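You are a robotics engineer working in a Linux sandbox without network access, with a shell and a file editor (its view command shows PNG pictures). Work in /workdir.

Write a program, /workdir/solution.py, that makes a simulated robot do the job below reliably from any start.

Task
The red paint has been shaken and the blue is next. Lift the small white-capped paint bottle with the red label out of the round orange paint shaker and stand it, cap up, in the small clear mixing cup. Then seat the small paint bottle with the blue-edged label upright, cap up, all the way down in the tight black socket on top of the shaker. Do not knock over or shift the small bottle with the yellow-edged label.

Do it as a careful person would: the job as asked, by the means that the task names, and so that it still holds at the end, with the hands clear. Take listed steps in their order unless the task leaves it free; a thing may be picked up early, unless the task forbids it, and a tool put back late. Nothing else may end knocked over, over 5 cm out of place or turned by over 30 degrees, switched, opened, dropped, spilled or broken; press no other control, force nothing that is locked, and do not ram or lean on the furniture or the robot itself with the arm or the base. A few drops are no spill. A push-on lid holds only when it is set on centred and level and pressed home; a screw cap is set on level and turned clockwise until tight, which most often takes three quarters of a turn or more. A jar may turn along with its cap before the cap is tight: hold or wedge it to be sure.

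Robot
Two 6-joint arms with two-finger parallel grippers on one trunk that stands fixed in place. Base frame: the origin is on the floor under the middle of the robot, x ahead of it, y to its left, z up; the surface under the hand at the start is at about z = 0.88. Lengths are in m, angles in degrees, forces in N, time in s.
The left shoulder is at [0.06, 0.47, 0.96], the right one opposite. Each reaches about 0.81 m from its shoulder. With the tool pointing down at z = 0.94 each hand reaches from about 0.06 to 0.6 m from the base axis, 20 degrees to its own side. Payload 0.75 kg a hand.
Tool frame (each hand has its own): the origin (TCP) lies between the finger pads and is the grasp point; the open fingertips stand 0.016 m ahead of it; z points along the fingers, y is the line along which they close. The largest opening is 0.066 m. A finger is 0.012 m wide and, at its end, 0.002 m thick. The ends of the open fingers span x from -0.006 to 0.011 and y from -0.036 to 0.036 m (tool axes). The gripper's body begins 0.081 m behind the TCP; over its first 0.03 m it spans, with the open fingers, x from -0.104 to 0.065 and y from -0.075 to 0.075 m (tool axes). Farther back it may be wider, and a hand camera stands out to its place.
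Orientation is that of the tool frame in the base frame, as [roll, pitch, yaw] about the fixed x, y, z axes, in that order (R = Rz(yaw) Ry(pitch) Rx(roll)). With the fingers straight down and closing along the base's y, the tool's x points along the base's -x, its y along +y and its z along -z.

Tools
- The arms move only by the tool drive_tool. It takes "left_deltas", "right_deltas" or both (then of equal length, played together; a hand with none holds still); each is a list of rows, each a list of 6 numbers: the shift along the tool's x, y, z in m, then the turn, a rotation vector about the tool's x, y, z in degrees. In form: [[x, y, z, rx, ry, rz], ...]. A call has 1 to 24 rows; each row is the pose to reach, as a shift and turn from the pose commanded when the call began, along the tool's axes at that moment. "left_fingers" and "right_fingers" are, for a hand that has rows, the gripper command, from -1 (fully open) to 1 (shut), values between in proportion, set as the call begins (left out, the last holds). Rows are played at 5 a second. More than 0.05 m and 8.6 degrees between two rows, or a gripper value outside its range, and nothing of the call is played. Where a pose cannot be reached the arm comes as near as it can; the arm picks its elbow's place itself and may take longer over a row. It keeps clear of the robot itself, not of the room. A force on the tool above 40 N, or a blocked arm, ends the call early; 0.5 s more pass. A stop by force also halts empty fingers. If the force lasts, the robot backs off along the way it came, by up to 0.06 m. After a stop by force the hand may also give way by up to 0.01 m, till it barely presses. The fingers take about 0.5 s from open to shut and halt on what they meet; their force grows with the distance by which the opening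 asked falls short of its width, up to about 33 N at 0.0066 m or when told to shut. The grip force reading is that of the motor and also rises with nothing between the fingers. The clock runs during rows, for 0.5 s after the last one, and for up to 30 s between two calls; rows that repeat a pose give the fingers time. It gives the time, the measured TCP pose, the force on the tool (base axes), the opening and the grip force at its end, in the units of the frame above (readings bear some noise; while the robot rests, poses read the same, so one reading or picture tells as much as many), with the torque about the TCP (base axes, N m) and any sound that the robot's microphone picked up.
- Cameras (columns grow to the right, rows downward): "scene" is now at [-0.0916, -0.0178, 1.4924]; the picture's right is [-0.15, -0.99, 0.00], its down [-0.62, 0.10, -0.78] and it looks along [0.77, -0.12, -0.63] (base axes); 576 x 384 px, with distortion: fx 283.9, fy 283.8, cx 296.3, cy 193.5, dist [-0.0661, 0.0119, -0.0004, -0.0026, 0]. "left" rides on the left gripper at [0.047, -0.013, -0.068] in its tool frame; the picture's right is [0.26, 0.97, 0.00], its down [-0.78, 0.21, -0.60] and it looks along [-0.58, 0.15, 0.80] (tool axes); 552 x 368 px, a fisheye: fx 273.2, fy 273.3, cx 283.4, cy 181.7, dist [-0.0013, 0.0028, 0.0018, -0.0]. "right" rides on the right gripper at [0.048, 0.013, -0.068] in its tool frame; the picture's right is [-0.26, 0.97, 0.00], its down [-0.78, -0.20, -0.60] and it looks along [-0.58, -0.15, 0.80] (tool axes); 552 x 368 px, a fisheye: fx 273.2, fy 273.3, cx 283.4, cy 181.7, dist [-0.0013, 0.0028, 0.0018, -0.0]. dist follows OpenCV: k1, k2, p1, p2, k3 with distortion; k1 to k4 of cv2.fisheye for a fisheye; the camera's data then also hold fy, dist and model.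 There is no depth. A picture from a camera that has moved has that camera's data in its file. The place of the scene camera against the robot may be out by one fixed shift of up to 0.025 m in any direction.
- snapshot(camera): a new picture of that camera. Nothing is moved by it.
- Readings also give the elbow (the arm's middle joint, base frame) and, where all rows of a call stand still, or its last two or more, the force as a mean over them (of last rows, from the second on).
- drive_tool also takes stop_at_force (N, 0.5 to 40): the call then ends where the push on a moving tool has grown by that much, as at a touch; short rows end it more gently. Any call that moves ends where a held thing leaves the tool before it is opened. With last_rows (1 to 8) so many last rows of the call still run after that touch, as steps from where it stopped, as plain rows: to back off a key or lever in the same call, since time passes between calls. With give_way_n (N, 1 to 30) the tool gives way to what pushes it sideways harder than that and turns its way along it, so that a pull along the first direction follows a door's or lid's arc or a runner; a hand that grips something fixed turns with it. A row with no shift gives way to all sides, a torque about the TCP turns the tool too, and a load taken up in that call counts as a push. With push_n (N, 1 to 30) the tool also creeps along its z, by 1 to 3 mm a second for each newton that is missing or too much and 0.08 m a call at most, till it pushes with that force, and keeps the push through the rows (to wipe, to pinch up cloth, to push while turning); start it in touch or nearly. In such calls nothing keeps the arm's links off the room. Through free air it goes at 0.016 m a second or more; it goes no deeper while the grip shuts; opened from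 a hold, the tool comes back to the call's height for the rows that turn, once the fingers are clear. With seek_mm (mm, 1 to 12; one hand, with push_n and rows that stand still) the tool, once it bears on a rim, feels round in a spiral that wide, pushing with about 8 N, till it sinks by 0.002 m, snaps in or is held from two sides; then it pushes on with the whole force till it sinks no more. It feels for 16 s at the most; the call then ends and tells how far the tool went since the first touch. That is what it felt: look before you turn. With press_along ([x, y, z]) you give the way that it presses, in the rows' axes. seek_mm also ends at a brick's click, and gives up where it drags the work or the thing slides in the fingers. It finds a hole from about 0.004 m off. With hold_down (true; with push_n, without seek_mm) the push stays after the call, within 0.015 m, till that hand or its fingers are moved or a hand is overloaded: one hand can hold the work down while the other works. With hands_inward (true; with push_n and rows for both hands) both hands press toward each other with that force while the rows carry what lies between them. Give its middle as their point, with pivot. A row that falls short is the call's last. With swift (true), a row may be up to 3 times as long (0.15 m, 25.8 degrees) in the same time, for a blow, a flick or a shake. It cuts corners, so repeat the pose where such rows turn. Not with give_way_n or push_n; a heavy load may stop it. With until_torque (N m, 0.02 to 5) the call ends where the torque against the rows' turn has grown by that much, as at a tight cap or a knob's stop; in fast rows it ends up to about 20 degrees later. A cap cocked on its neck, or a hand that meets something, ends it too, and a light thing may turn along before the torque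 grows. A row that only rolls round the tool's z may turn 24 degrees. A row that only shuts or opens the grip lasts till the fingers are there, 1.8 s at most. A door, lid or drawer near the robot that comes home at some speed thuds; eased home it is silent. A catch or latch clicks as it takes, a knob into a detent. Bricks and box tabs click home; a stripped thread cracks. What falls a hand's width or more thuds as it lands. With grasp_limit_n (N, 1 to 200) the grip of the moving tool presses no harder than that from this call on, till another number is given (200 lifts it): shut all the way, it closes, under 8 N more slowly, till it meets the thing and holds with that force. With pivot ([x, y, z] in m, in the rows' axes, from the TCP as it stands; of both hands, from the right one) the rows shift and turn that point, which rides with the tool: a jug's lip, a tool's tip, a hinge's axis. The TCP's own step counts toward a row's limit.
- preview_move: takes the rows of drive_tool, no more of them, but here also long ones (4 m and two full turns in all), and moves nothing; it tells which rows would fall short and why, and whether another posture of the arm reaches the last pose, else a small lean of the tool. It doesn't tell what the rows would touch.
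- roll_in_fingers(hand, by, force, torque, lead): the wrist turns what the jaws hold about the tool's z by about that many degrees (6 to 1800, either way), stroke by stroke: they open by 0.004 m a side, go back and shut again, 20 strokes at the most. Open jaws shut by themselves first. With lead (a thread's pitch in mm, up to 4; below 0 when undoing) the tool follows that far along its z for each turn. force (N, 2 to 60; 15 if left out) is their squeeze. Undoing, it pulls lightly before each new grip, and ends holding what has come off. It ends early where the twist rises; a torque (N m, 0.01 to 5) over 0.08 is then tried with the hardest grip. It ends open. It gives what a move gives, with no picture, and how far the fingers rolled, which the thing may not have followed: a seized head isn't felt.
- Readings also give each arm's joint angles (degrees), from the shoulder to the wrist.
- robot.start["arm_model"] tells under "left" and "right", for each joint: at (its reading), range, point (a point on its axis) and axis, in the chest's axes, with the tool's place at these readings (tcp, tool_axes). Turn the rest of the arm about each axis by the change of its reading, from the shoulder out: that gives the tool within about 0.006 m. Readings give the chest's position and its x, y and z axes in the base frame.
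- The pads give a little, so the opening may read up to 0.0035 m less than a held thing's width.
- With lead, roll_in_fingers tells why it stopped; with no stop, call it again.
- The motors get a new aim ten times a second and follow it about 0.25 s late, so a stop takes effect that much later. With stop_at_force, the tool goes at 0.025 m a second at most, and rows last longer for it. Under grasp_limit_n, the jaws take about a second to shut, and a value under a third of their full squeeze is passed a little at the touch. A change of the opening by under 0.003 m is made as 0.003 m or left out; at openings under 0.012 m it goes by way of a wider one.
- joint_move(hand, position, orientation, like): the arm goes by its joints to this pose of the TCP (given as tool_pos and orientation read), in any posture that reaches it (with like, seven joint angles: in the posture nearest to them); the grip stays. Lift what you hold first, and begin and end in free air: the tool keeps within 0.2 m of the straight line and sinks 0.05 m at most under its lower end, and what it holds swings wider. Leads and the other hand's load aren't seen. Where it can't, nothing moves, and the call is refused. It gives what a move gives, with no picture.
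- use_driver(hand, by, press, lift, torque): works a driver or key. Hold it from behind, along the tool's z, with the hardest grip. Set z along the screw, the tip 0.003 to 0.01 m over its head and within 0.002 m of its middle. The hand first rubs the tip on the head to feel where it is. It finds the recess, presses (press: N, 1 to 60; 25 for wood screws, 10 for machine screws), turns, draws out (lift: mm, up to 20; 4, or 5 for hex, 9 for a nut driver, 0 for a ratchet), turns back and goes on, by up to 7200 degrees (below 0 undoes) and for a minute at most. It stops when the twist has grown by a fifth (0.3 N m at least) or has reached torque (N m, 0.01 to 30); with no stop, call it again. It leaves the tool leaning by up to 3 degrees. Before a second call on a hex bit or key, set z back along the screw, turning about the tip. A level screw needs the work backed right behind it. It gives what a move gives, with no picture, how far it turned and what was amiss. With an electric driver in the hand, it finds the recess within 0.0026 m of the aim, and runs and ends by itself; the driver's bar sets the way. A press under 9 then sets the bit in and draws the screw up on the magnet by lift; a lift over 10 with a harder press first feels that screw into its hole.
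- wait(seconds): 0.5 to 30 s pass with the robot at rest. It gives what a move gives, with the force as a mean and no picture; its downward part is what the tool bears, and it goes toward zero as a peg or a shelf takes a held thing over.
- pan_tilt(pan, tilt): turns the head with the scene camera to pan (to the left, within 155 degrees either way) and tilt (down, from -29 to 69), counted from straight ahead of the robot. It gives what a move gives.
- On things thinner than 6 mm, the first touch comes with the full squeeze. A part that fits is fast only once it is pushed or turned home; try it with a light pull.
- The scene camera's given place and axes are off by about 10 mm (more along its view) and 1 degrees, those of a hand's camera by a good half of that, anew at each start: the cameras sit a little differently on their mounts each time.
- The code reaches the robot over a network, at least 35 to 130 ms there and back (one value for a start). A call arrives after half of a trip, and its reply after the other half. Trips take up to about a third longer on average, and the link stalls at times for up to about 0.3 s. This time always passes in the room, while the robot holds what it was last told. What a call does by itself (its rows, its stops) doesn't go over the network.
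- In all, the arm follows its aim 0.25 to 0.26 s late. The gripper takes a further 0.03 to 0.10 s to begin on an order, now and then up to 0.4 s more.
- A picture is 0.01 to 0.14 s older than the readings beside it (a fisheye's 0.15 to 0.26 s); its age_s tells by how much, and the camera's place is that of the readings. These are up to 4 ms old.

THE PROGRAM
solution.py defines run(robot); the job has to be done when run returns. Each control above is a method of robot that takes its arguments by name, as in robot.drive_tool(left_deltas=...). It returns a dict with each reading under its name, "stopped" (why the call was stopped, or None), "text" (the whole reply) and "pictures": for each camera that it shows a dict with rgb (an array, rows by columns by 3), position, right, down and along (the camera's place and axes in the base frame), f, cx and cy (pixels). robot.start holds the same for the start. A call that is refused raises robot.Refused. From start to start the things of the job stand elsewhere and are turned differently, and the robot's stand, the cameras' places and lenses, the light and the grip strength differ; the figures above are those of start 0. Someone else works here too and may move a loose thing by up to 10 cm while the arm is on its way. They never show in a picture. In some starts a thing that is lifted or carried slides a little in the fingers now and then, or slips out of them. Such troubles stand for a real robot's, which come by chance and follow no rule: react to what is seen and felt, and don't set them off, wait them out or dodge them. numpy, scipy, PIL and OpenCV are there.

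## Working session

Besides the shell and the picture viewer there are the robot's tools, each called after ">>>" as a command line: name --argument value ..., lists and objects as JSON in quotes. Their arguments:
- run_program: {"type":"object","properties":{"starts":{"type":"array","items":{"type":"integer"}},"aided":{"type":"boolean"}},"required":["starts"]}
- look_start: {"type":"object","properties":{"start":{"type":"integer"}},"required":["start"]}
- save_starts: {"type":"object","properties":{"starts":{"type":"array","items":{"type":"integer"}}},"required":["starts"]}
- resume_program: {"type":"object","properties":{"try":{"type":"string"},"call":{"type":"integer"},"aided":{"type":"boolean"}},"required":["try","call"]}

Start 0 reads:
time: 0.0
left_tool_pos: [0.2999, 0.4707, 1.1579]
left_orientation: [-180.0, -0.4, 180.0]
left_contact_force: [-0.1, 0.0, -0.4]
left_moment: [-0.03, -0.01, -0.01]
left_finger_gap: 0.066
left_finger_force: 0.0
left_joint angles: [-0.1, -19.3, 0.0, 90.9, 0.0, 108.9, -0.2]
left_elbow: [0.0171, 0.47, 1.263]
right_tool_pos: [0.3122, -0.2786, 1.1376]
right_orientation: [-179.8, -0.4, -179.9]
right_contact_force: [0.6, 0.3, 0.4]
right_moment: [0.02, 0.0, 0.0]
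right_finger_gap: 0.066
right_finger_force: 0.1
right_joint angles: [37.2, -6.1, 0.0, 82.1, 0.1, 104.5, 37.0]
right_elbow: [0.0819, -0.454, 1.265]
chest position: [0.0, 0.0002, 0.9599]
chest axes: [[1.0, 0.0004, 0.0], [-0.0004, 1.0, 0.0], [0.0, 0.0, 1.0]]
head pan, tilt: [-8.7, 39.1]
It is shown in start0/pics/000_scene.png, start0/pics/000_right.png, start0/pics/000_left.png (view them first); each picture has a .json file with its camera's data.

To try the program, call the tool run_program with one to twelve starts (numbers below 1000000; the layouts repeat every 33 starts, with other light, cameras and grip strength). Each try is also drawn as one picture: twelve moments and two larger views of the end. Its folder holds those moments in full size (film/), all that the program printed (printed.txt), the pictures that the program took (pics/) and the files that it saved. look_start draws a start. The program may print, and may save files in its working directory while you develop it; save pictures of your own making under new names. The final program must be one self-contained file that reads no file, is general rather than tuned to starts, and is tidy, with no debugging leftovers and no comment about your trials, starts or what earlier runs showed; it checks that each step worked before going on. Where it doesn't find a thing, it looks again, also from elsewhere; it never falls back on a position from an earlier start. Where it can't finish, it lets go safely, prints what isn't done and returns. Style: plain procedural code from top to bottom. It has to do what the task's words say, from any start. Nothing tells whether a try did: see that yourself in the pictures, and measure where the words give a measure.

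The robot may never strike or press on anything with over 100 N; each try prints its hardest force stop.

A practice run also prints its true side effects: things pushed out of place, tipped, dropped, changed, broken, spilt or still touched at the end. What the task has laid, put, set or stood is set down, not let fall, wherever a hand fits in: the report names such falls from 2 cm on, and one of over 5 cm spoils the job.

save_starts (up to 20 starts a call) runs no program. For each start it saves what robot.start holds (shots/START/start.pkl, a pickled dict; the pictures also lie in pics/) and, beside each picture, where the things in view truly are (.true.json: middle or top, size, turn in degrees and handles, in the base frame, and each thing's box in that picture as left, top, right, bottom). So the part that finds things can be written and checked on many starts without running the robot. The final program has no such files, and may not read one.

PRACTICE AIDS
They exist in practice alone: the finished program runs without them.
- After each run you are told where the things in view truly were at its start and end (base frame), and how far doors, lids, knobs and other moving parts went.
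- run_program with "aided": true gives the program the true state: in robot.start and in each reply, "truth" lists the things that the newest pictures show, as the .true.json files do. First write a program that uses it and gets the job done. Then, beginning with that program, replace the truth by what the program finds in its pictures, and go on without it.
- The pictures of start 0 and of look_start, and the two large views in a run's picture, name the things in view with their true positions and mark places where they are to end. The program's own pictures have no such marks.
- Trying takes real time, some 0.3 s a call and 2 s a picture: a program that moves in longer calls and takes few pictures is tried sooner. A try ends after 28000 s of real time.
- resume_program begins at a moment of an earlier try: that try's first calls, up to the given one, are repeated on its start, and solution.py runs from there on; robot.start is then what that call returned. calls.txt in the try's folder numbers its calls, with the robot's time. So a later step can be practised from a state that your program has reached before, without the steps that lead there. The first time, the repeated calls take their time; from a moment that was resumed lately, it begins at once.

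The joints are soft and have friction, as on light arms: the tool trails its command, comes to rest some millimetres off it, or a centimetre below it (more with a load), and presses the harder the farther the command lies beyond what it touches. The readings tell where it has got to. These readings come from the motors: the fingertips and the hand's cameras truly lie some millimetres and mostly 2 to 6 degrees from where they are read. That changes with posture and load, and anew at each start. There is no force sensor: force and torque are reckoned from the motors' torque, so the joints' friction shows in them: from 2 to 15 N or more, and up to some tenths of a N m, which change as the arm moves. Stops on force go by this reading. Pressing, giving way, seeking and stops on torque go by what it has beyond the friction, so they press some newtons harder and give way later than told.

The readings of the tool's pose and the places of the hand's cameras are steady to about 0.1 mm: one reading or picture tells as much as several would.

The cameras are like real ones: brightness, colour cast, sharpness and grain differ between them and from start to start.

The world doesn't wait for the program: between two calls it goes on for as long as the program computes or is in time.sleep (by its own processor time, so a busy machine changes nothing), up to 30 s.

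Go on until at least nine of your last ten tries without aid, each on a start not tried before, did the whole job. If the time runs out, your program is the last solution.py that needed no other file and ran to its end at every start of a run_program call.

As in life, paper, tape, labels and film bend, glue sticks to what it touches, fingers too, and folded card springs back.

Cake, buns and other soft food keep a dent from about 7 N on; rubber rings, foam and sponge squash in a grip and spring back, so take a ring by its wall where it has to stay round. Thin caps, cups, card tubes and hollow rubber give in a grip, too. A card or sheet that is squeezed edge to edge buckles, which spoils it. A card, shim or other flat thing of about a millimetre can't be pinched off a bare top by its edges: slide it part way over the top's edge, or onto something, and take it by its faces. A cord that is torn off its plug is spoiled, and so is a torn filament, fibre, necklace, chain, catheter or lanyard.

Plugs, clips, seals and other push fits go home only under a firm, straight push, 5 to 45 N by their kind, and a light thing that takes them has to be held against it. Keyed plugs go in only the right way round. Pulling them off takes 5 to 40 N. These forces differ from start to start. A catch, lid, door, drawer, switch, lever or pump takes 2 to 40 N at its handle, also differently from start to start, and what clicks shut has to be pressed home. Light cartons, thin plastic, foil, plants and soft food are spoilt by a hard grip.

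```bash
cd /workdir; ls -laR . | head -50; cat start0/pics/*.json; nproc; free -g; python3 -c "import cv2, scipy, numpy; print(cv2.__version__, scipy.__version__, numpy.__version__)"; pip list 2>/dev/null
```

```text
.:
total 16
drwxr-xr-x  4 agent agent 4096 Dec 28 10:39 .
drwxr-xr-x 22 root  root  4096 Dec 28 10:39 ..
drwxr-xr-x  2 agent agent 4096 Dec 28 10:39 pics
drwxr-xr-x  3 agent agent 4096 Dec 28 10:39 start0

./pics:
total 8
drwxr-xr-x 2 agent agent 4096 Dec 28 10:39 .
drwxr-xr-x 4 agent agent 4096 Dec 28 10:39 ..

./start0:
total 12
drwxr-xr-x 3 agent agent 4096 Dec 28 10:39 .
drwxr-xr-x 4 agent agent 4096 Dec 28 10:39 ..
drwxr-xr-x 2 agent agent 4096 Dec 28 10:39 pics

./start0/pics:
total 944
drwxr-xr-x 2 agent agent   4096 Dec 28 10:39 .
drwxr-xr-x 3 agent agent   4096 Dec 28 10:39 ..
-rw-r--r-- 1 agent agent    268 Jan  1  1970 000_left.json
-rw-r--r-- 1 agent agent 295533 Jan  1  1970 000_left.png
-rw-r--r-- 1 agent agent    275 Jan  1  1970 000_right.json
-rw-r--r-- 1 agent agent 332171 Jan  1  1970 000_right.png
-rw-r--r-- 1 agent agent    280 Jan  1  1970 000_scene.json
-rw-r--r-- 1 agent agent 309037 Jan  1  1970 000_scene.png
{"position": [0.253, 0.4586, 1.2267], "right": [-0.2577, 0.9663, 0.0023], "down": [0.7805, 0.2067, 0.59], "along": [0.5697, 0.1538, -0.8074], "f": 273.2, "cx": 283.4, "cy": 181.7, "fy": 273.3, "dist": [-0.0013, 0.0028, 0.0018, -0.0], "model": "fisheye", "age_s": 0.18}{"position": [0.2647, -0.2648, 1.2054], "right": [0.2527, 0.9675, -0.0063], "down": [0.7808, -0.2001, 0.5919], "along": [0.5714, -0.1544, -0.8061], "f": 273.2, "cx": 283.4, "cy": 181.7, "fy": 273.3, "dist": [-0.0013, 0.0028, 0.0018, -0.0], "model": "fisheye", "age_s": 0.232}{"position": [-0.0916, -0.0178, 1.4924], "right": [-0.1516, -0.9884, 0.0], "down": [-0.6232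, 0.0956, -0.7762], "along": [0.7672, -0.1177, -0.6305], "f": 283.9, "cx": 296.3, "cy": 193.5, "fy": 283.8, "dist": [-0.0661, 0.0119, -0.0004, -0.0026, 0], "model": "radial", "age_s": 0.05}2
               total        used        free      shared  buff/cache   available
Mem:               3           0           3           0           0           3
Swap:              0           0           0
4.12.0 1.16.1 2.3.5
```

View /workdir/start0/pics/000_scene.png

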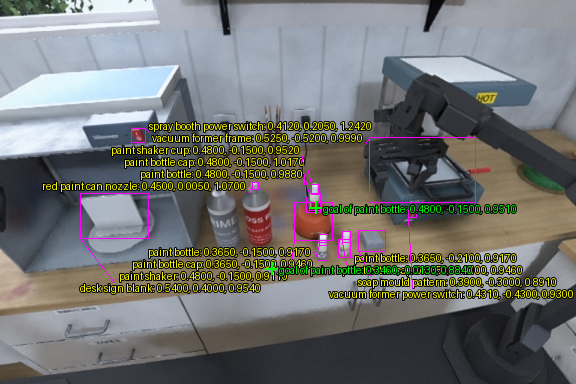

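View /workdir/start0/pics/000_right.png

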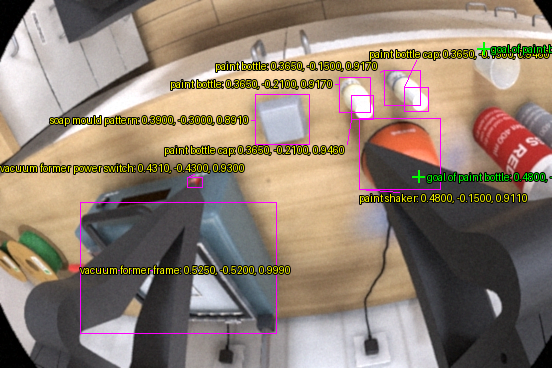

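View /workdir/start0/pics/000_left.png

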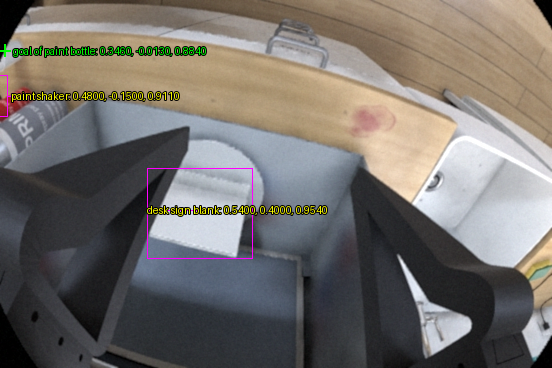

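>>> save_starts --starts '[0,1,2,3,4,5,6,7,8,9,10,11,12,13,14,15,16,17,18,19]'

```text
shots/0: start.pkl, pics/000_scene.true.json, pics/000_right.true.json, pics/000_left.true.json
shots/1: start.pkl, pics/000_scene.true.json, pics/000_right.true.json, pics/000_left.true.json
shots/2: start.pkl, pics/000_scene.true.json, pics/000_right.true.json, pics/000_left.true.json
shots/3: start.pkl, pics/000_scene.true.json, pics/000_right.true.json, pics/000_left.true.json
shots/4: start.pkl, pics/000_scene.true.json, pics/000_right.true.json, pics/000_left.true.json
start 5: the simulator could not run this start; take another
shots/6: start.pkl, pics/000_scene.true.json, pics/000_right.true.json, pics/000_left.true.json
shots/7: start.pkl, pics/000_scene.true.json, pics/000_right.true.json, pics/000_left.true.json
shots/8: start.pkl, pics/000_scene.true.json, pics/000_right.true.json, pics/000_left.true.json
shots/9: start.pkl, pics/000_scene.true.json, pics/000_right.true.json, pics/000_left.true.json
shots/10: start.pkl, pics/000_scene.true.json, pics/000_right.true.json, pics/000_left.true.json
shots/11: start.pkl, pics/000_scene.true.json, pics/000_right.true.json, pics/000_left.true.json
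start 12: the simulator could not run this start; take another
shots/13: start.pkl, pics/000_scene.true.json, pics/000_right.true.json, pics/000_left.true.json
shots/14: start.pkl, pics/000_scene.true.json, pics/000_right.true.json, pics/000_left.true.json
shots/15: start.pkl, pics/000_scene.true.json, pics/000_right.true.json, pics/000_left.true.json
shots/16: start.pkl, pics/000_scene.true.json, pics/000_right.true.json, pics/000_left.true.json
shots/17: start.pkl, pics/000_scene.true.json, pics/000_right.true.json, pics/000_left.true.json
shots/18: start.pkl, pics/000_scene.true.json, pics/000_right.true.json, pics/000_left.true.json
shots/19: start.pkl, pics/000_scene.true.json, pics/000_right.true.json, pics/000_left.true.json
```

```bash
cd /workdir; ls shots/0 shots/0/pics; cat shots/0/pics/000_scene.true.json; echo; python3 -c "
import pickle
s=pickle.load(open('shots/0/start.pkl','rb'))
for k,v in s.items():
    if k=='pictures':
        for c,p in v.items(): print(c,{a:(b if a!='rgb' else b.shape) for a,b in p.items()})
    else: print(k,repr(v)[:2500])
"
```

```text
shots/0:
pics
start.pkl

shots/0/pics:
000_left.json
000_left.png
000_left.true.json
000_right.json
000_right.png
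000_right.true.json
000_scene.json
000_scene.png
000_scene.true.json
{"time_s": 0.0, "things": [{"name": "paint bottle", "centre": [0.48, -0.15, 0.988], "size": [0.026, 0.025, 0.074], "yaw": 90.0, "tilt": 0, "foot_top_z": [0.951, 1.025], "box": [309, 193, 320, 210]}, {"name": "funnel cup", "top": [0.346, -0.013, 0.884], "size": [0.027, 0.027], "yaw": -171.0}, {"name": "paint bottle", "centre": [0.365, -0.15, 0.917], "size": [0.026, 0.025, 0.074], "yaw": -90.0, "tilt": 0, "foot_top_z": [0.88, 0.954], "box": [317, 242, 327, 260]}, {"name": "vortex cup", "top": [0.48, -0.15, 0.951], "size": [0.021, 0.021], "yaw": -90.0}, {"name": "paint bottle", "centre": [0.365, -0.21, 0.917], "size": [0.026, 0.025, 0.074], "yaw": -90.0, "tilt": 0, "foot_top_z": [0.88, 0.954], "box": [338, 239, 350, 257]}, {"name": "paint bottle cap", "centre": [0.365, -0.21, 0.946], "size": [0.017, 0.017, 0.025], "yaw": -90.0, "tilt": 0, "foot_top_z": [0.933, 0.958], "box": [342, 231, 350, 242]}, {"name": "paint bottle cap", "centre": [0.365, -0.15, 0.946], "size": [0.017, 0.017, 0.025], "yaw": -90.0, "tilt": 0, "foot_top_z": [0.933, 0.958], "box": [319, 234, 327, 245]}, {"name": "paint bottle cap", "centre": [0.48, -0.15, 1.017], "size": [0.017, 0.017, 0.025], "yaw": 90.0, "tilt": 0, "foot_top_z": [1.004, 1.029], "box": [311, 184, 318, 194]}, {"name": "soap mould pattern", "centre": [0.39, -0.3, 0.891], "size": [0.06, 0.06, 0.022], "yaw": -90.0, "tilt": 0, "foot_top_z": [0.88, 0.902], "box": [358, 230, 385, 251]}, {"name": "paint shaker cup", "centre": [0.48, -0.15, 0.952], "moves": "slides", "axis": [0.0, 0.0, -1.0], "now": -0.0, "shut_open": [0.0, 0.004], "box": [306, 202, 320, 212]}, {"name": "vacuum former power switch", "centre": [0.431, -0.43, 0.93], "handles": [[0.427, -0.43, 0.929]], "moves": "turns",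 "axis": [0.0, 1.0, 0.0], "pivot": [0.433, -0.43, 0.93], "now": -9.0, "shut_open": [-9.0, 9.0], "box": [408, 210, 416, 217]}, {"name": "spray booth power switch", "centre": [0.412, 0.205, 1.242], "handles": [[0.409, 0.205, 1.241]], "moves": "turns", "axis": [0.0, 1.0, 0.0], "pivot": [0.415, 0.205, 1.242], "now": -9.0, "shut_open": [-9.0, 9.0], "box": [131, 128, 145, 142]}, {"name": "paint shaker", "centre": [0.48, -0.15, 0.911], "size": [0.114, 0.114, 0.062], "yaw": -90.0, "tilt": 0, "foot_top_z": [0.88, 0.942], "box": [294, 202, 332, 240]}, {"name": "red paint can nozzle", "centre": [0.45, 0.005, 1.07], "handles": [[0.45, 0.005, 1.077]], "moves": "slides", "axis": [0.0, 0.0, -1.0], "now": -0.0, "shut_open": [0.0, 0.003], "box": [252, 182, 258, 189]}, {"name": "desk sign blank", "centre": [0.54, 0.4, 0.954], "size": [0.13, 0.06, 0.12], "yaw": -90.0, "tilt": 0, "foot_top_z": [0.894, 1.014], "box": [80, 193, 148, 238]}, {"name": "vacuum former frame", "centre": [0.525, -0.52, 0.999], "handles": [[0.403, -0.52, 1.002]], "moves": "slides", "axis": [0.0, 0.0, 1.0], "now": -0.0, "shut_open": [0.0, 0.195], "box": [369, 137, 475, 202]}]}
stopped None
text 'time: 0.0\nleft_tool_pos: [0.2999, 0.4707, 1.1579]\nleft_orientation: [-180.0, -0.4, 180.0]\nleft_contact_force: [-0.1, 0.0, -0.4]\nleft_moment: [-0.03, -0.01, -0.01]\nleft_finger_gap: 0.066\nleft_finger_force: 0.0\nleft_joint angles: [-0.1, -19.3, 0.0, 90.9, 0.0, 108.9, -0.2]\nleft_elbow: [0.0171, 0.47, 1.263]\nright_tool_pos: [0.3122, -0.2786, 1.1376]\nright_orientation: [-179.8, -0.4, -179.9]\nright_contact_force: [0.6, 0.3, 0.4]\nright_moment: [0.02, 0.0, 0.0]\nright_finger_gap: 0.066\nright_finger_force: 0.1\nright_joint angles: [37.2, -6.1, 0.0, 82.1, 0.1, 104.5, 37.0]\nright_elbow: [0.0819, -0.454, 1.265]\nchest position: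 [0.0, 0.0002, 0.9599]\nchest axes: [[1.0, 0.0004, 0.0], [-0.0004, 1.0, 0.0], [0.0, 0.0, 1.0]]\nhead pan, tilt: [-8.7, 39.1]'
time 0.0
left_tool_pos [0.2999, 0.4707, 1.1579]
left_orientation [-180.0, -0.4, 180.0]
left_contact_force [-0.1, 0.0, -0.4]
left_moment [-0.03, -0.01, -0.01]
left_finger_gap 0.066
left_finger_force 0.0
left_joint angles [-0.1, -19.3, 0.0, 90.9, 0.0, 108.9, -0.2]
left_elbow [0.0171, 0.47, 1.263]
right_tool_pos [0.3122, -0.2786, 1.1376]
right_orientation [-179.8, -0.4, -179.9]
right_contact_force [0.6, 0.3, 0.4]
right_moment [0.02, 0.0, 0.0]
right_finger_gap 0.066
right_finger_force 0.1
right_joint angles [37.2, -6.1, 0.0, 82.1, 0.1, 104.5, 37.0]
right_elbow [0.0819, -0.454, 1.265]
chest position [0.0, 0.0002, 0.9599]
chest axes [[1.0, 0.0004, 0.0], [-0.0004, 1.0, 0.0], [0.0, 0.0, 1.0]]
head pan, tilt [-8.7, 39.1]
scene {'position': array([-0.0916, -0.0178,  1.4924]), 'right': array([-0.1516, -0.9884,  0.    ]), 'down': array([-0.6232,  0.0956, -0.7762]), 'along': array([ 0.7672, -0.1177, -0.6305]), 'f': 283.9, 'cx': 296.3, 'cy': 193.5, 'fy': 283.8, 'dist': array([-0.0661,  0.0119, -0.0004, -0.0026,  0.    ]), 'model': 'radial', 'age_s': 0.05, 'rgb': (384, 576, 3)}
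right {'position': array([ 0.2647, -0.2648,  1.2054]), 'right': array([ 0.2527,  0.9675, -0.0063]), 'down': array([ 0.7808, -0.2001,  0.5919]), 'along': array([ 0.5714, -0.1544, -0.8061]), 'f': 273.2, 'cx': 283.4, 'cy': 181.7, 'fy': 273.3, 'dist': array([-0.0013,  0.0028,  0.0018, -0.    ]), 'model': 'fisheye', 'age_s': 0.232, 'rgb': (368, 552, 3)}
left {'position': array([0.253 , 0.4586, 1.2267]), 'right': array([-0.2577,  0.9663,  0.0023]), 'down': array([0.7805, 0.2067, 0.59  ]), 'along': array([ 0.5697,  0.1538, -0.8074]), 'f': 273.2, 'cx': 283.4, 'cy': 181.7, 'fy': 273.3, 'dist': array([-0.0013,  0.0028,  0.0018, -0.    ]), 'model': 'fisheye', 'age_s': 0.18, 'rgb': (368, 552, 3)}
arm_model {'left': {'at': [-0.13, -19.25, 0.0, 90.86, -0.01, 108.89, -0.15], 'range': [[-175.0, 175.0], [-104.0, 70.0], [0.0, 0.0], [2.0, 178.0], [-175.0, 175.0], [-105.0, 126.0], [-175.0, 175.0]], 'point': [[0.06, 0.47, -0.048], [0.06, 0.47, 0.0], [0.06, 0.47, 0.0], [0.0173, 0.4699, 0.3029], [0.2071, 0.4703, 0.366], [0.302, 0.4705, 0.3975], [0.3011, 0.4706, 0.2928]], 'axis': [[0.0, 0.0, -1.0], [-0.0022, 1.0, 0.0], [0.0, 0.0, 0.0], [-0.0022, 1.0, 0.0], [-0.9489, -0.0021, -0.3156], [-0.0023, 1.0, 0.0002], [0.0086, -0.0002, 1.0]], 'slides': [False, False, False, False, False, False, False], 'tcp': [0.3003, 0.4706, 0.1978], 'tool_axes': [[-1.0, -0.0004, 0.0078], [-0.0004, 1.0, 0.0002], [-0.0078, 0.0002, -1.0]]}, 'right': {'at': [37.19, -6.15, 0.0, 82.12, 0.06, 104.52, 37.04], 'range': [[-175.0, 175.0], [-104.0, 70.0], [0.0, 0.0], [2.0, 178.0], [-175.0, 175.0], [-105.0, 126.0], [-175.0, 175.0]], 'point': [[0.06, -0.47, -0.0481], [0.06, -0.47, 0.0], [0.06, -0.47, 0.0], [0.0816, -0.4536, 0.3047], [0.2362, -0.3364, 0.3531], [0.3135, -0.2777, 0.3774], [0.3127, -0.2782, 0.2726]], 'axis': [[0.0, 0.0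, 1.0], [-0.6044, 0.7967, 0.0], [0.0, 0.0, 0.0], [-0.6044, 0.7967, 0.0], [0.7729, 0.5864, 0.2424], [-0.6046, 0.7965, 0.0011], [-0.0075, -0.0043, -1.0]], 'slides': [False, False, False, False, False, False, False], 'tcp': [0.312, -0.2786, 0.1776], 'tool_axes': [[-1.0, -0.002, 0.0067], [-0.0021, 1.0, -0.0043], [-0.0067, -0.0043, -1.0]]}}
```

>>> save_starts --starts '[20,21,22,23,24,25,26,27,28,29,30,31,32]'

```text
shots/20: start.pkl, pics/000_scene.true.json, pics/000_right.true.json, pics/000_left.true.json
shots/21: start.pkl, pics/000_scene.true.json, pics/000_right.true.json, pics/000_left.true.json
shots/22: start.pkl, pics/000_scene.true.json, pics/000_right.true.json, pics/000_left.true.json
shots/23: start.pkl, pics/000_scene.true.json, pics/000_right.true.json, pics/000_left.true.json
shots/24: start.pkl, pics/000_scene.true.json, pics/000_right.true.json, pics/000_left.true.json
shots/25: start.pkl, pics/000_scene.true.json, pics/000_right.true.json, pics/000_left.true.json
shots/26: start.pkl, pics/000_scene.true.json, pics/000_right.true.json, pics/000_left.true.json
shots/27: start.pkl, pics/000_scene.true.json, pics/000_right.true.json, pics/000_left.true.json
shots/28: start.pkl, pics/000_scene.true.json, pics/000_right.true.json, pics/000_left.true.json
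shots/29: start.pkl, pics/000_scene.true.json, pics/000_right.true.json, pics/000_left.true.json
shots/30: start.pkl, pics/000_scene.true.json, pics/000_right.true.json, pics/000_left.true.json
shots/31: start.pkl, pics/000_scene.true.json, pics/000_right.true.json, pics/000_left.true.json
shots/32: start.pkl, pics/000_scene.true.json, pics/000_right.true.json, pics/000_left.true.json
```

```bash
cd /workdir; cat > summ.py <<'E'
import json,glob,pickle,os
for d in sorted(glob.glob('shots/*'),key=lambda x:int(x.split('/')[1])):
    s=pickle.load(open(d+'/start.pkl','rb'))
    T={}
    for c in ['scene','right','left']:
        for t in json.load(open(f'{d}/pics/000_{c}.true.json'))['things']:
            T[(t['name'],tuple(t.get('centre',t.get('top'))))]=t
    o=d.split('/')[1]+' R%s pt%s '%([round(x,2) for x in s['right_tool_pos']],s['head pan, tilt'])
    for (n,p),t in sorted(T.items()):
        if n in('paint bottle','funnel cup','vortex cup','soap mould pattern','red paint can nozzle'):
            o+=' %s(%.3f,%.3f,%.3f|%d)'%(n[:1] if n!='paint bottle' else 'b',*p,t.get('yaw',0))
    print(o)
E
python3 summ.py
```

```text
0 R[0.31, -0.28, 1.14] pt[-8.7, 39.1]  f(0.346,-0.013,0.884|-171) b(0.365,-0.210,0.917|-90) b(0.365,-0.150,0.917|-90) b(0.480,-0.150,0.988|90) r(0.450,0.005,1.070|0) s(0.390,-0.300,0.891|-90) v(0.480,-0.150,0.951|-90)
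1 R[0.23, -0.68, 1.13] pt[13.9, 35.9]  f(0.393,0.156,0.884|-86) b(0.415,-0.160,0.917|-90) b(0.415,-0.100,0.917|-90) b(0.530,-0.100,0.988|90) r(0.500,0.055,1.070|0) v(0.530,-0.100,0.951|-90)
2 R[0.23, -0.68, 1.13] pt[14.5, 51.3]  f(0.415,0.154,0.884|-32) b(0.415,-0.160,0.917|-90) b(0.415,-0.100,0.917|-90) b(0.530,-0.100,0.988|90) r(0.500,0.055,1.070|0) v(0.530,-0.100,0.951|-90)
3 R[0.27, -0.11, 1.14] pt[17.6, 34.7]  f(0.418,0.109,0.884|53) b(0.415,-0.110,0.917|-90) b(0.415,-0.050,0.917|-90) b(0.530,-0.050,0.988|90) r(0.500,0.105,1.070|0) s(0.440,-0.200,0.891|-90) v(0.530,-0.050,0.951|-90)
4 R[0.29, -0.2, 1.14] pt[-7.4, 53.6]  f(0.401,0.081,0.884|-139) b(0.415,-0.160,0.917|-90) b(0.415,-0.100,0.917|-90) b(0.530,-0.100,0.988|90) r(0.500,0.055,1.070|0) s(0.440,-0.250,0.891|-90) v(0.530,-0.100,0.951|-90)
6 R[0.22, -0.69, 1.13] pt[13.4, 55.1]  f(0.408,-0.016,0.884|-125) b(0.415,-0.160,0.917|-90) b(0.415,-0.100,0.917|-90) b(0.530,-0.100,0.988|90) v(0.530,-0.100,0.951|-90)
7 R[0.31, -0.29, 1.14] pt[-11.9, 34.7]  f(0.462,-0.071,0.884|145) b(0.465,-0.210,0.917|-90) b(0.465,-0.150,0.917|-90) b(0.580,-0.150,0.988|90) r(0.550,0.005,1.070|0) s(0.490,-0.300,0.891|-90) v(0.580,-0.150,0.951|-90)
8 R[0.28, -0.22, 1.14] pt[-27.5, 50.4]  f(0.355,0.035,0.884|50) b(0.365,-0.160,0.917|-90) b(0.365,-0.100,0.917|-90) b(0.480,-0.100,0.988|90) r(0.450,0.055,1.070|0) s(0.390,-0.250,0.891|-90) v(0.480,-0.100,0.951|-90)
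9 R[0.28, -0.21, 1.14] pt[-17.6, 49.1]  f(0.393,0.097,0.884|110) b(0.415,-0.160,0.917|-90) b(0.415,-0.100,0.917|-90) b(0.530,-0.100,0.988|90) r(0.500,0.055,1.070|0) s(0.440,-0.250,0.891|-90) v(0.530,-0.100,0.951|-90)
10 R[0.23, -0.68, 1.13] pt[-18.2, 43.7]  f(0.401,0.080,0.884|76) b(0.415,-0.160,0.917|-90) b(0.415,-0.100,0.917|-90) b(0.530,-0.100,0.988|90) r(0.500,0.055,1.070|0) v(0.530,-0.100,0.951|-90)
11 R[0.31, -0.18, 1.14] pt[-24.8, 48.3]  f(0.357,0.055,0.884|-96) b(0.365,-0.160,0.917|-90) b(0.365,-0.100,0.917|-90) b(0.480,-0.100,0.988|90) r(0.450,0.055,1.070|0) s(0.390,-0.250,0.891|-90) v(0.480,-0.100,0.951|-90)
13 R[0.35, -0.33, 1.14] pt[-22.3, 50.9]  f(0.375,0.020,0.884|8) b(0.365,-0.210,0.917|-90) b(0.365,-0.150,0.917|-90) b(0.480,-0.150,0.988|90) s(0.390,-0.300,0.891|-90) v(0.480,-0.150,0.951|-90)
14 R[0.28, -0.21, 1.14] pt[-5.7, 47.0]  f(0.420,0.008,0.884|-63) b(0.415,-0.160,0.917|-90) b(0.415,-0.100,0.917|-90) b(0.530,-0.100,0.988|90) r(0.500,0.055,1.070|0) s(0.440,-0.250,0.891|-90) v(0.530,-0.100,0.951|-90)
15 R[0.3, -0.19, 1.14] pt[5.5, 56.0]  f(0.356,-0.039,0.884|150) b(0.365,-0.160,0.917|-90) b(0.365,-0.100,0.917|-90) b(0.480,-0.100,0.988|90) r(0.450,0.055,1.070|0) s(0.390,-0.250,0.891|-90) v(0.480,-0.100,0.951|-90)
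16 R[0.31, -0.17, 1.14] pt[-2.6, 41.6]  f(0.354,0.206,0.884|86) b(0.365,-0.110,0.917|-90) b(0.365,-0.050,0.917|-90) b(0.480,-0.050,0.988|90) r(0.450,0.105,1.070|0) s(0.390,-0.200,0.891|-90) v(0.480,-0.050,0.951|-90)
17 R[0.27, -0.11, 1.14] pt[9.6, 49.2]  f(0.367,0.136,0.884|-80) b(0.365,-0.110,0.917|-90) b(0.365,-0.050,0.917|-90) b(0.480,-0.050,0.988|90) r(0.450,0.105,1.070|0) s(0.390,-0.200,0.891|-90) v(0.480,-0.050,0.951|-90)
18 R[0.26, -0.12, 1.14] pt[13.5, 43.3]  f(0.356,0.135,0.884|-21) b(0.365,-0.110,0.917|-90) b(0.365,-0.050,0.917|-90) b(0.480,-0.050,0.988|90) r(0.450,0.105,1.070|0) s(0.390,-0.200,0.891|-90) v(0.480,-0.050,0.951|-90)
19 R[0.33, -0.3, 1.14] pt[-1.7, 44.4]  f(0.360,-0.001,0.884|103) b(0.365,-0.210,0.917|-90) b(0.365,-0.150,0.917|-90) b(0.480,-0.150,0.988|90) s(0.390,-0.300,0.891|-90) v(0.480,-0.150,0.951|-90)
20 R[0.3, -0.19, 1.14] pt[-22.1, 51.7]  f(0.414,0.023,0.884|-170) b(0.415,-0.210,0.917|-90) b(0.415,-0.150,0.917|-90) b(0.530,-0.150,0.988|90) r(0.500,0.005,1.070|0) s(0.440,-0.300,0.891|-90) v(0.530,-0.150,0.951|-90)
21 R[0.32, -0.27, 1.14] pt[-20.8, 43.8]  f(0.402,0.003,0.884|-179) b(0.415,-0.210,0.917|-90) b(0.415,-0.150,0.917|-90) b(0.530,-0.150,0.988|90) r(0.500,0.005,1.070|0) s(0.440,-0.300,0.891|-90) v(0.530,-0.150,0.951|-90)
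22 R[0.3, -0.2, 1.14] pt[-21.5, 35.6]  f(0.358,-0.002,0.884|-84) b(0.365,-0.160,0.917|-90) b(0.365,-0.100,0.917|-90) b(0.480,-0.100,0.988|90) r(0.450,0.055,1.070|0) s(0.390,-0.250,0.891|-90) v(0.480,-0.100,0.951|-90)
23 R[0.27, -0.23, 1.17] pt[-18.5, 53.1]  f(0.347,0.015,0.884|-136) b(0.365,-0.210,0.917|-90) b(0.365,-0.150,0.917|-90) b(0.480,-0.150,0.988|90) r(0.450,0.005,1.070|0) s(0.390,-0.300,0.891|-90) v(0.480,-0.150,0.951|-90)
24 R[0.25, -0.66, 1.13] pt[-15.6, 43.4]  f(0.394,0.163,0.884|-90) b(0.415,-0.110,0.917|-90) b(0.415,-0.050,0.917|-90) b(0.530,-0.050,0.988|90) r(0.500,0.105,1.070|0) v(0.530,-0.050,0.951|-90)
25 R[0.25, -0.66, 1.13] pt[-13.8, 40.3]  f(0.402,0.166,0.884|-8) b(0.415,-0.110,0.917|-90) b(0.415,-0.050,0.917|-90) b(0.530,-0.050,0.988|90) r(0.500,0.105,1.070|0) v(0.530,-0.050,0.951|-90)
26 R[0.29, -0.2, 1.14] pt[2.9, 35.0]  f(0.389,0.052,0.884|87) b(0.415,-0.160,0.917|-90) b(0.415,-0.100,0.917|-90) b(0.530,-0.100,0.988|90) r(0.500,0.055,1.070|0) s(0.440,-0.250,0.891|-90) v(0.530,-0.100,0.951|-90)
27 R[0.27, -0.11, 1.16] pt[12.1, 49.5]  f(0.366,0.088,0.884|82) b(0.365,-0.110,0.917|-90) b(0.365,-0.050,0.917|-90) b(0.480,-0.050,0.988|90) r(0.450,0.105,1.070|0) s(0.390,-0.200,0.891|-90) v(0.480,-0.050,0.951|-90)
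28 R[0.28, -0.21, 1.14] pt[-15.4, 43.0]  f(0.399,0.020,0.884|-159) b(0.415,-0.210,0.917|-90) b(0.415,-0.150,0.917|-90) b(0.530,-0.150,0.988|90) r(0.500,0.005,1.070|0) s(0.440,-0.300,0.891|-90) v(0.530,-0.150,0.951|-90)
29 R[0.28, -0.22, 1.14] pt[-14.0, 36.6]  f(0.413,-0.031,0.884|-58) b(0.415,-0.160,0.917|-90) b(0.415,-0.100,0.917|-90) b(0.530,-0.100,0.988|90) s(0.440,-0.250,0.891|-90) v(0.530,-0.100,0.951|-90)
30 R[0.31, -0.18, 1.14] pt[17.6, 45.6]  f(0.450,0.090,0.884|-114) b(0.465,-0.110,0.917|-90) b(0.465,-0.050,0.917|-90) b(0.580,-0.050,0.988|90) r(0.550,0.105,1.070|0) s(0.490,-0.200,0.891|-90) v(0.580,-0.050,0.951|-90)
31 R[0.3, -0.19, 1.14] pt[3.9, 37.6]  f(0.397,0.050,0.884|-136) b(0.415,-0.160,0.917|-90) b(0.415,-0.100,0.917|-90) b(0.530,-0.100,0.988|90) r(0.500,0.055,1.070|0) s(0.440,-0.250,0.891|-90) v(0.530,-0.100,0.951|-90)
32 R[0.3, -0.19, 1.14] pt[-27.8, 55.5]  f(0.356,-0.028,0.884|163) b(0.365,-0.160,0.917|-90) b(0.365,-0.100,0.917|-90) b(0.480,-0.100,0.988|90) r(0.450,0.055,1.070|0) s(0.390,-0.250,0.891|-90) v(0.480,-0.100,0.951|-90)
```

```bash
cd /workdir; mkdir -p v; cat > mont.py <<'E'
import pickle,cv2,numpy as np,sys
def mont(ims,cols):
    h=max(i.shape[0] for i in ims);w=max(i.shape[1] for i in ims)
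    rows=(len(ims)+cols-1)//cols
    M=np.zeros((rows*h,cols*w,3),np.uint8)
    for k,i in enumerate(ims):
        M[k//cols*h:k//cols*h+i.shape[0],k%cols*w:k%cols*w+i.shape[1]]=i
    return M
if __name__=='__main__':
    ims=[]
    for n in sys.argv[2:]:
        s=pickle.load(open(f'shots/{n}/start.pkl','rb'))
        im=s['pictures'][sys.argv[1]]['rgb'][:,:,::-1].copy()
        cv2.putText(im,n,(5,20),0,.7,(0,255,255),2)
        ims.append(im)
    cv2.imwrite('v/m.png',mont(ims,3))
E
python3 mont.py scene 0 1 7 16 24 32
```

```text
(no output)
```

View /workdir/v/m.png

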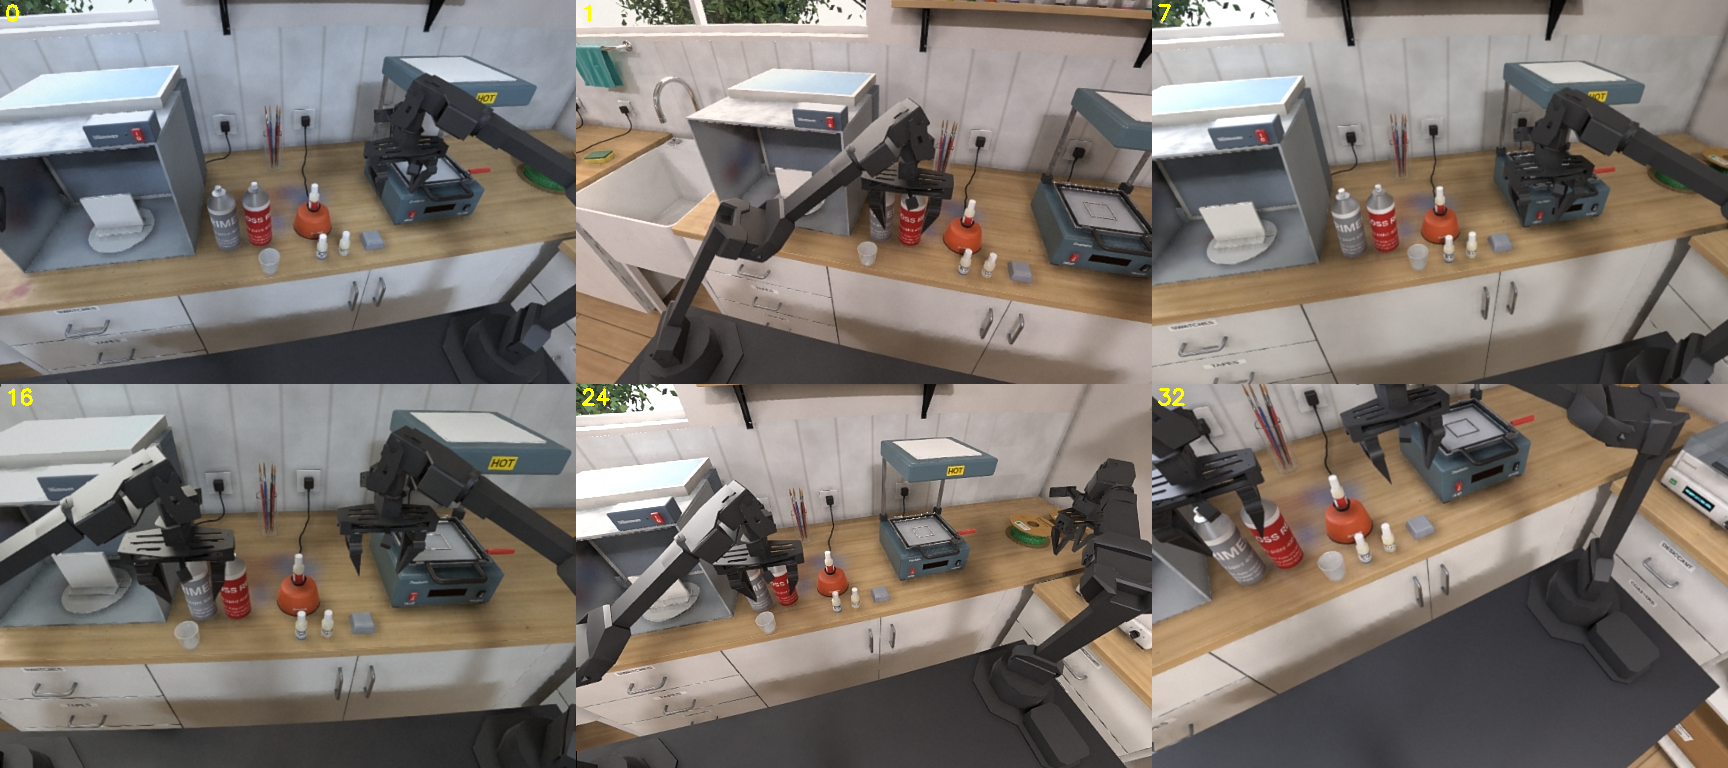

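```bash
cd /workdir; cat > z.py <<'E'
import pickle,cv2,numpy as np,sys
from mont import mont
ims=[]
for n,c,b in [(0,'scene',(240,170,390,290)),(0,'right',(330,20,552,200)),(32,'scene',(150,80,300,200)),(32,'right',(200,20,440,220))]:
    s=pickle.load(open(f'shots/{n}/start.pkl','rb'))
    im=s['pictures'][c]['rgb'][b[1]:b[3],b[0]:b[2],::-1].copy()
    ims.append(cv2.resize(im,(700,int(700*im.shape[0]/im.shape[1])),interpolation=cv2.INTER_CUBIC))
cv2.imwrite('v/m.png',mont(ims,2))
E
python3 z.py; python3 - <<'E'
import pickle,glob
for d in sorted(glob.glob('/workdir/shots/*'),key=lambda x:int(x.split('/')[-1])):
    s=pickle.load(open(d+'/start.pkl','rb'))
    p=s['pictures']
    print(d.split('/')[-1],[round(x,2) for x in s['left_tool_pos']],[round(x) for x in s['left_orientation']],[round(x) for x in s['right_orientation']],p['scene']['position'].round(2),p['scene']['f'],p['right']['f'],p['right']['rgb'].shape[:2],p['scene']['rgb'].shape[:2],s['chest position'])
E
```

```text
0 [0.3, 0.47, 1.16] [-180, 0, 180] [-180, 0, -180] [-0.09 -0.02  1.49] 283.9 273.2 (368, 552) (384, 576) [0.0, 0.0002, 0.9599]
1 [0.28, 0.06, 1.14] [179, 0, -180] [179, -1, 180] [-0.09  0.03  1.5 ] 281.2 273.2 (368, 552) (384, 576) [-0.0002, -0.0001, 0.9599]
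2 [0.27, 0.1, 1.14] [180, 0, 180] [179, -1, 180] [-0.11  0.03  1.47] 324.6 273.2 (368, 552) (384, 576) [-0.0001, 0.0001, 0.9599]
3 [0.28, 0.08, 1.14] [179, 0, 180] [-180, 0, -180] [-0.09  0.04  1.5 ] 288.3 273.2 (368, 552) (384, 576) [-0.0001, -0.0001, 0.9601]
4 [0.28, 0.08, 1.14] [179, 0, 180] [-180, 0, 180] [-0.11 -0.01  1.47] 276.7 273.2 (368, 552) (384, 576) [-0.0, 0.0, 0.9599]
6 [0.3, 0.47, 1.16] [180, 0, -180] [179, -1, -180] [-0.11  0.02  1.46] 285.9 273.2 (368, 552) (384, 576) [0.0, -0.0, 0.96]
7 [0.3, 0.47, 1.16] [-180, 0, 180] [-180, 0, -180] [-0.09 -0.03  1.5 ] 312.5 273.2 (368, 552) (384, 576) [-0.0001, -0.0001, 0.96]
8 [0.28, 0.08, 1.14] [179, 0, 180] [-179, 0, -180] [-0.12 -0.05  1.47] 252.0 273.2 (368, 552) (384, 576) [0.0001, -0.0001, 0.9598]
9 [0.28, 0.08, 1.14] [179, 0, -180] [-180, 0, 180] [-0.11 -0.03  1.47] 267.5 273.2 (368, 552) (384, 576) [0.0, -0.0001, 0.9601]
10 [0.27, 0.1, 1.14] [179, 0, 180] [179, -1, -180] [-0.1  -0.03  1.48] 244.4 273.2 (368, 552) (384, 576) [-0.0001, -0.0001, 0.96]
11 [0.28, 0.09, 1.14] [180, 0, 180] [-180, 0, -180] [-0.11 -0.04  1.47] 281.7 273.2 (368, 552) (384, 576) [0.0001, 0.0, 0.9601]
13 [0.3, 0.47, 1.16] [-180, 0, -180] [-180, 0, -180] [-0.11 -0.04  1.47] 312.2 273.2 (368, 552) (384, 576) [-0.0002, 0.0002, 0.9599]
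14 [0.28, 0.08, 1.14] [179, 0, 180] [-180, 0, -180] [-0.1  -0.01  1.48] 306.3 273.2 (368, 552) (384, 576) [0.0001, 0.0001, 0.96]
15 [0.3, 0.47, 1.16] [180, 0, -180] [-180, 0, -180] [-0.11  0.01  1.46] 279.2 273.2 (368, 552) (384, 576) [0.0002, 0.0, 0.9601]
16 [0.26, 0.13, 1.14] [180, 0, 180] [-180, 0, -180] [-0.09 -0.01  1.49] 313.9 273.2 (368, 552) (384, 576) [-0.0, 0.0001, 0.96]
17 [0.27, 0.11, 1.14] [179, 0, 180] [-179, 0, -180] [-0.1   0.02  1.47] 245.3 273.2 (368, 552) (384, 576) [-0.0001, -0.0001, 0.9598]
18 [0.28, 0.09, 1.14] [179, 0, 180] [-179, 0, 180] [-0.1   0.03  1.48] 325.7 273.2 (368, 552) (384, 576) [-0.0, 0.0001, 0.9599]
19 [0.38, 0.47, 1.14] [180, -3, -180] [-180, 0, 180] [-0.1  -0.    1.48] 301.1 273.2 (368, 552) (384, 576) [-0.0002, 0.0, 0.9601]
20 [0.3, 0.47, 1.16] [-180, 0, 180] [-180, 0, 180] [-0.11 -0.04  1.47] 315.8 273.2 (368, 552) (384, 576) [-0.0, -0.0001, 0.96]
21 [0.28, 0.07, 1.14] [179, 0, -180] [-180, 0, -180] [-0.1  -0.04  1.48] 242.1 273.2 (368, 552) (384, 576) [0.0, -0.0004, 0.9602]
22 [0.3, 0.47, 1.16] [180, 0, -180] [-180, 0, -180] [-0.1  -0.04  1.5 ] 247.4 273.2 (368, 552) (384, 576) [-0.0002, 0.0001, 0.9599]
23 [0.3, 0.47, 1.17] [180, 0, -180] [-180, 0, -180] [-0.11 -0.03  1.47] 262.5 273.2 (368, 552) (384, 576) [-0.0, 0.0001, 0.9599]
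24 [0.28, 0.08, 1.14] [179, 0, -180] [179, -1, -180] [-0.1  -0.03  1.48] 240.0 273.2 (368, 552) (384, 576) [0.0001, -0.0, 0.96]
25 [0.27, 0.1, 1.14] [179, 0, -180] [179, -1, -180] [-0.09 -0.03  1.49] 277.6 273.2 (368, 552) (384, 576) [-0.0002, -0.0, 0.96]
26 [0.28, 0.07, 1.14] [179, 0, 180] [-180, 0, -180] [-0.09  0.01  1.5 ] 250.4 273.2 (368, 552) (384, 576) [-0.0, 0.0001, 0.9601]
27 [0.28, 0.09, 1.14] [179, 0, 180] [-180, 0, -180] [-0.11  0.02  1.47] 259.6 273.2 (368, 552) (384, 576) [-0.0001, -0.0, 0.96]
28 [0.4, 0.47, 1.14] [-180, -1, -180] [-180, 0, 180] [-0.1  -0.03  1.48] 261.2 273.2 (368, 552) (384, 576) [0.0, -0.0001, 0.9602]
29 [0.4, 0.47, 1.13] [-180, -1, 180] [-180, 0, -180] [-0.09 -0.03  1.5 ] 316.1 273.2 (368, 552) (384, 576) [-0.0, -0.0, 0.96]
30 [0.28, 0.09, 1.14] [180, 0, 180] [-180, 0, -180] [-0.1   0.03  1.48] 260.7 273.2 (368, 552) (384, 576) [-0.0, -0.0001, 0.96]
31 [0.28, 0.09, 1.14] [179, 0, 180] [-180, 0, -180] [-0.09  0.01  1.5 ] 281.8 273.2 (368, 552) (384, 576) [-0.0, 0.0002, 0.96]
32 [0.28, 0.08, 1.14] [179, 0, 180] [-180, 0, -180] [-0.12 -0.04  1.46] 314.0 273.2 (368, 552) (384, 576) [0.0, -0.0, 0.96]
```

View /workdir/v/m.png

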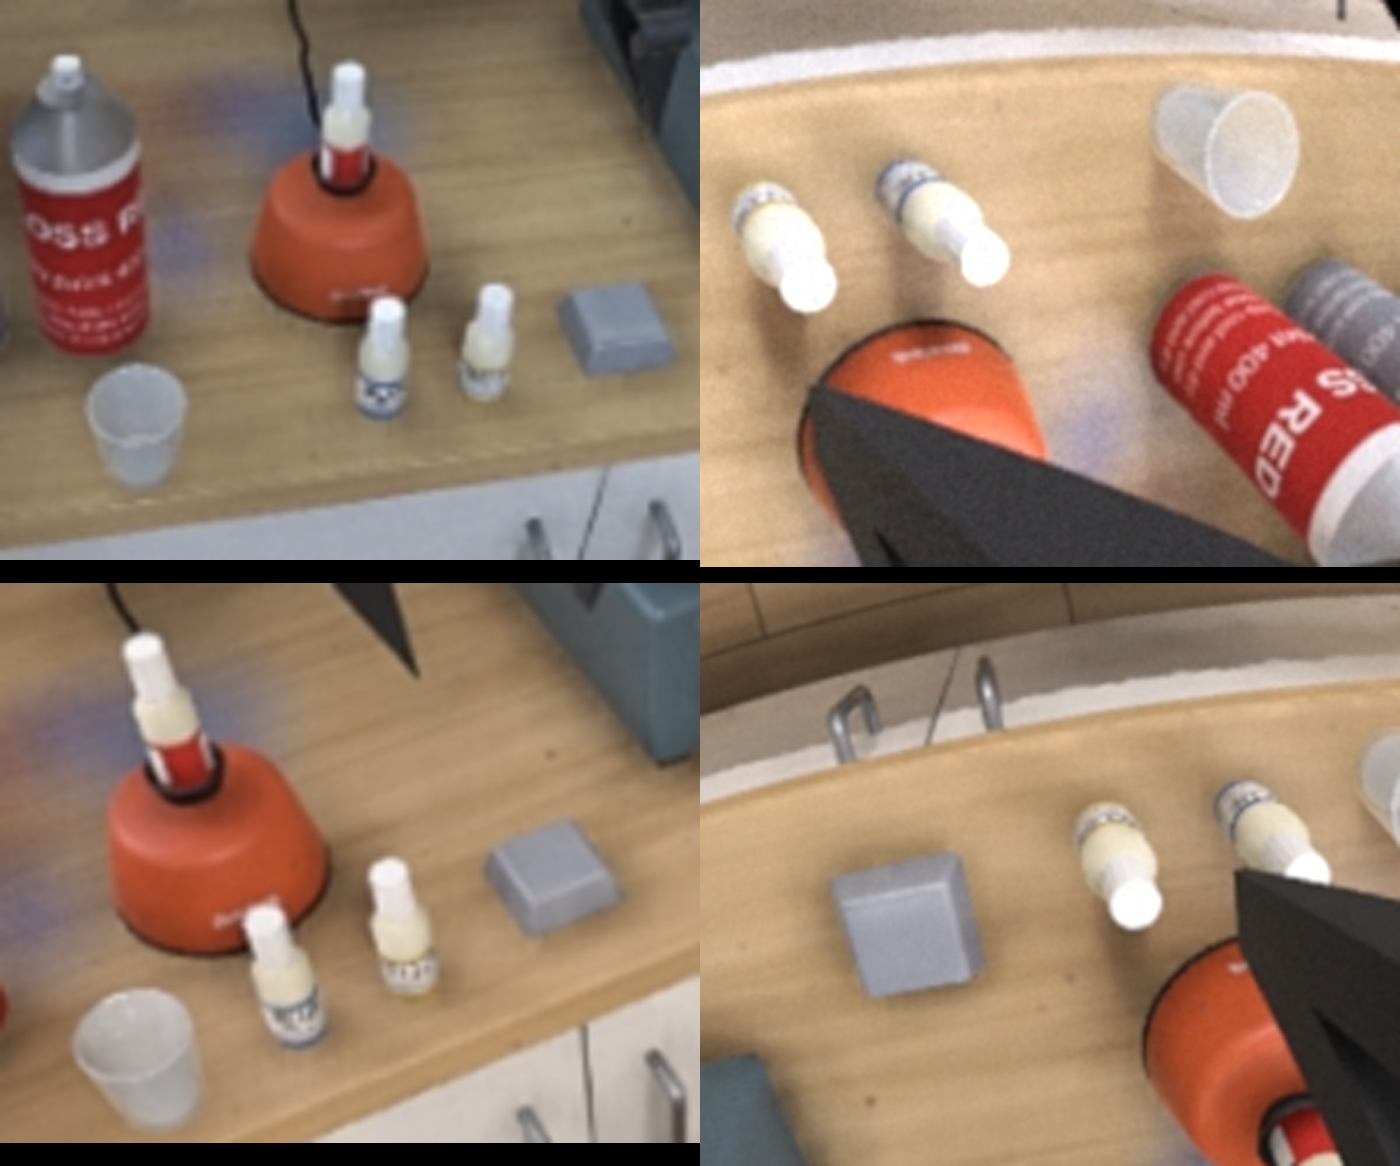

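```bash
cd /workdir; cat > base.py <<'E'
import numpy as np, cv2, pickle, time
from scipy.spatial.transform import Rotation as Rot
def rpy(o): return Rot.from_euler('xyz',o,degrees=True).as_matrix()
def pose(r,h): return np.array(r[h+'_tool_pos'],float), rpy(r[h+'_orientation'])
def tool_R(az,pitch,flip=False):
    a,p=np.radians(az),np.radians(pitch)
    z=np.array([np.cos(a)*np.cos(p),np.sin(a)*np.cos(p),-np.sin(p)])
    y=np.array([-np.sin(a),np.cos(a),0.])
    if flip: y=-y
    return np.column_stack([np.cross(y,z),y,z])
LOG=[]
def log(tag,r):
    LOG.append((tag,r)); return r
def dump():
    pickle.dump(LOG,open('log.pkl','wb'))
CMD={}
def go(robot,h,p,R,step=0.03,rstep=6,**kw):
    p0,R0=CMD[h]
    d=R0.T@(np.array(p)-p0); rv=Rot.from_matrix(R0.T@R).as_rotvec(degrees=True)
    n=int(max(1,np.ceil(np.linalg.norm(d)/step),np.ceil(np.linalg.norm(rv)/rstep)))
    if n>22:
        go(robot,h,p0+R0@d/2,R0@Rot.from_rotvec(rv/2,degrees=True).as_matrix(),step,rstep,**kw)
        return go(robot,h,p,R,step,rstep,**kw)
    rows=[list(d*k/n)+list(rv*k/n) for k in range(1,n+1)]
    rows+=[rows[-1]]
    r=robot.drive_tool(**{h+'_deltas':[[float(x) for x in w] for w in rows]},**kw)
    CMD[h]=(np.array(p,float),R)
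    return r
def err(r,h):
    p,R=pose(r,h); p0,R0=CMD[h]
    return ((p-p0)*1000).round(1), Rot.from_matrix(R@R0.T).as_rotvec(degrees=True).round(1)
E
cat base.py > solution.py; cat >> solution.py <<'E'
def run(robot):
    s=robot.start
    for h in('left','right'): CMD[h]=pose(s,h)
    log('start',s)
    r=log('pt',robot.pan_tilt(pan=-10,tilt=42)); print(r.keys(), r['pictures'].keys())
    S=np.array([.48,-.15,0])
    az=np.degrees(np.arctan2(S[1]+.47,S[0]-.06))
    u=np.array([np.cos(np.radians(az)),np.sin(np.radians(az)),0])
    first=True
    for back,z,pit in [(.12,1.14,80),(.1,1.1,60),(.06,1.08,50),(0.04,1.06,50),(0.04,1.06,40)]:
        r=log('go',go(robot,'right',S-back*u+[0,0,z],tool_R(az,pit)))
        if first: print(r['text'], r['pictures'].keys()); first=False
        print(err(r,'right'),r['right_contact_force'],r['right_joint angles'],r['time'])
        r=log('snap',robot.snapshot(camera='right'))
    print(r['text'],r.keys())
    r=log('go',go(robot,'right',S-.1*u+[0,0,1.14],tool_R(az,60)))
    R=tool_R(az-10,50,True)
    try:
        r=robot.joint_move(hand='right',position=list(S-.08*u+[0,0,1.14]),orientation=list(Rot.from_matrix(R).as_euler('xyz',degrees=True)))
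        print(r['text']); CMD['right']=(S-.08*u+[0,0,1.14],R)
        log('snap',robot.snapshot(camera='right'))
        log('snap',robot.snapshot(camera='scene'))
        r=log('go',go(robot,'right',S-.02*u+[0,0,1.08],R))
        print(err(r,'right'),r['right_contact_force'],r['right_joint angles'],r['time'])
        log('snap',robot.snapshot(camera='right'))
    except robot.Refused as e: print('refused',e)
    dump()
E
```

```text
(no output)
```

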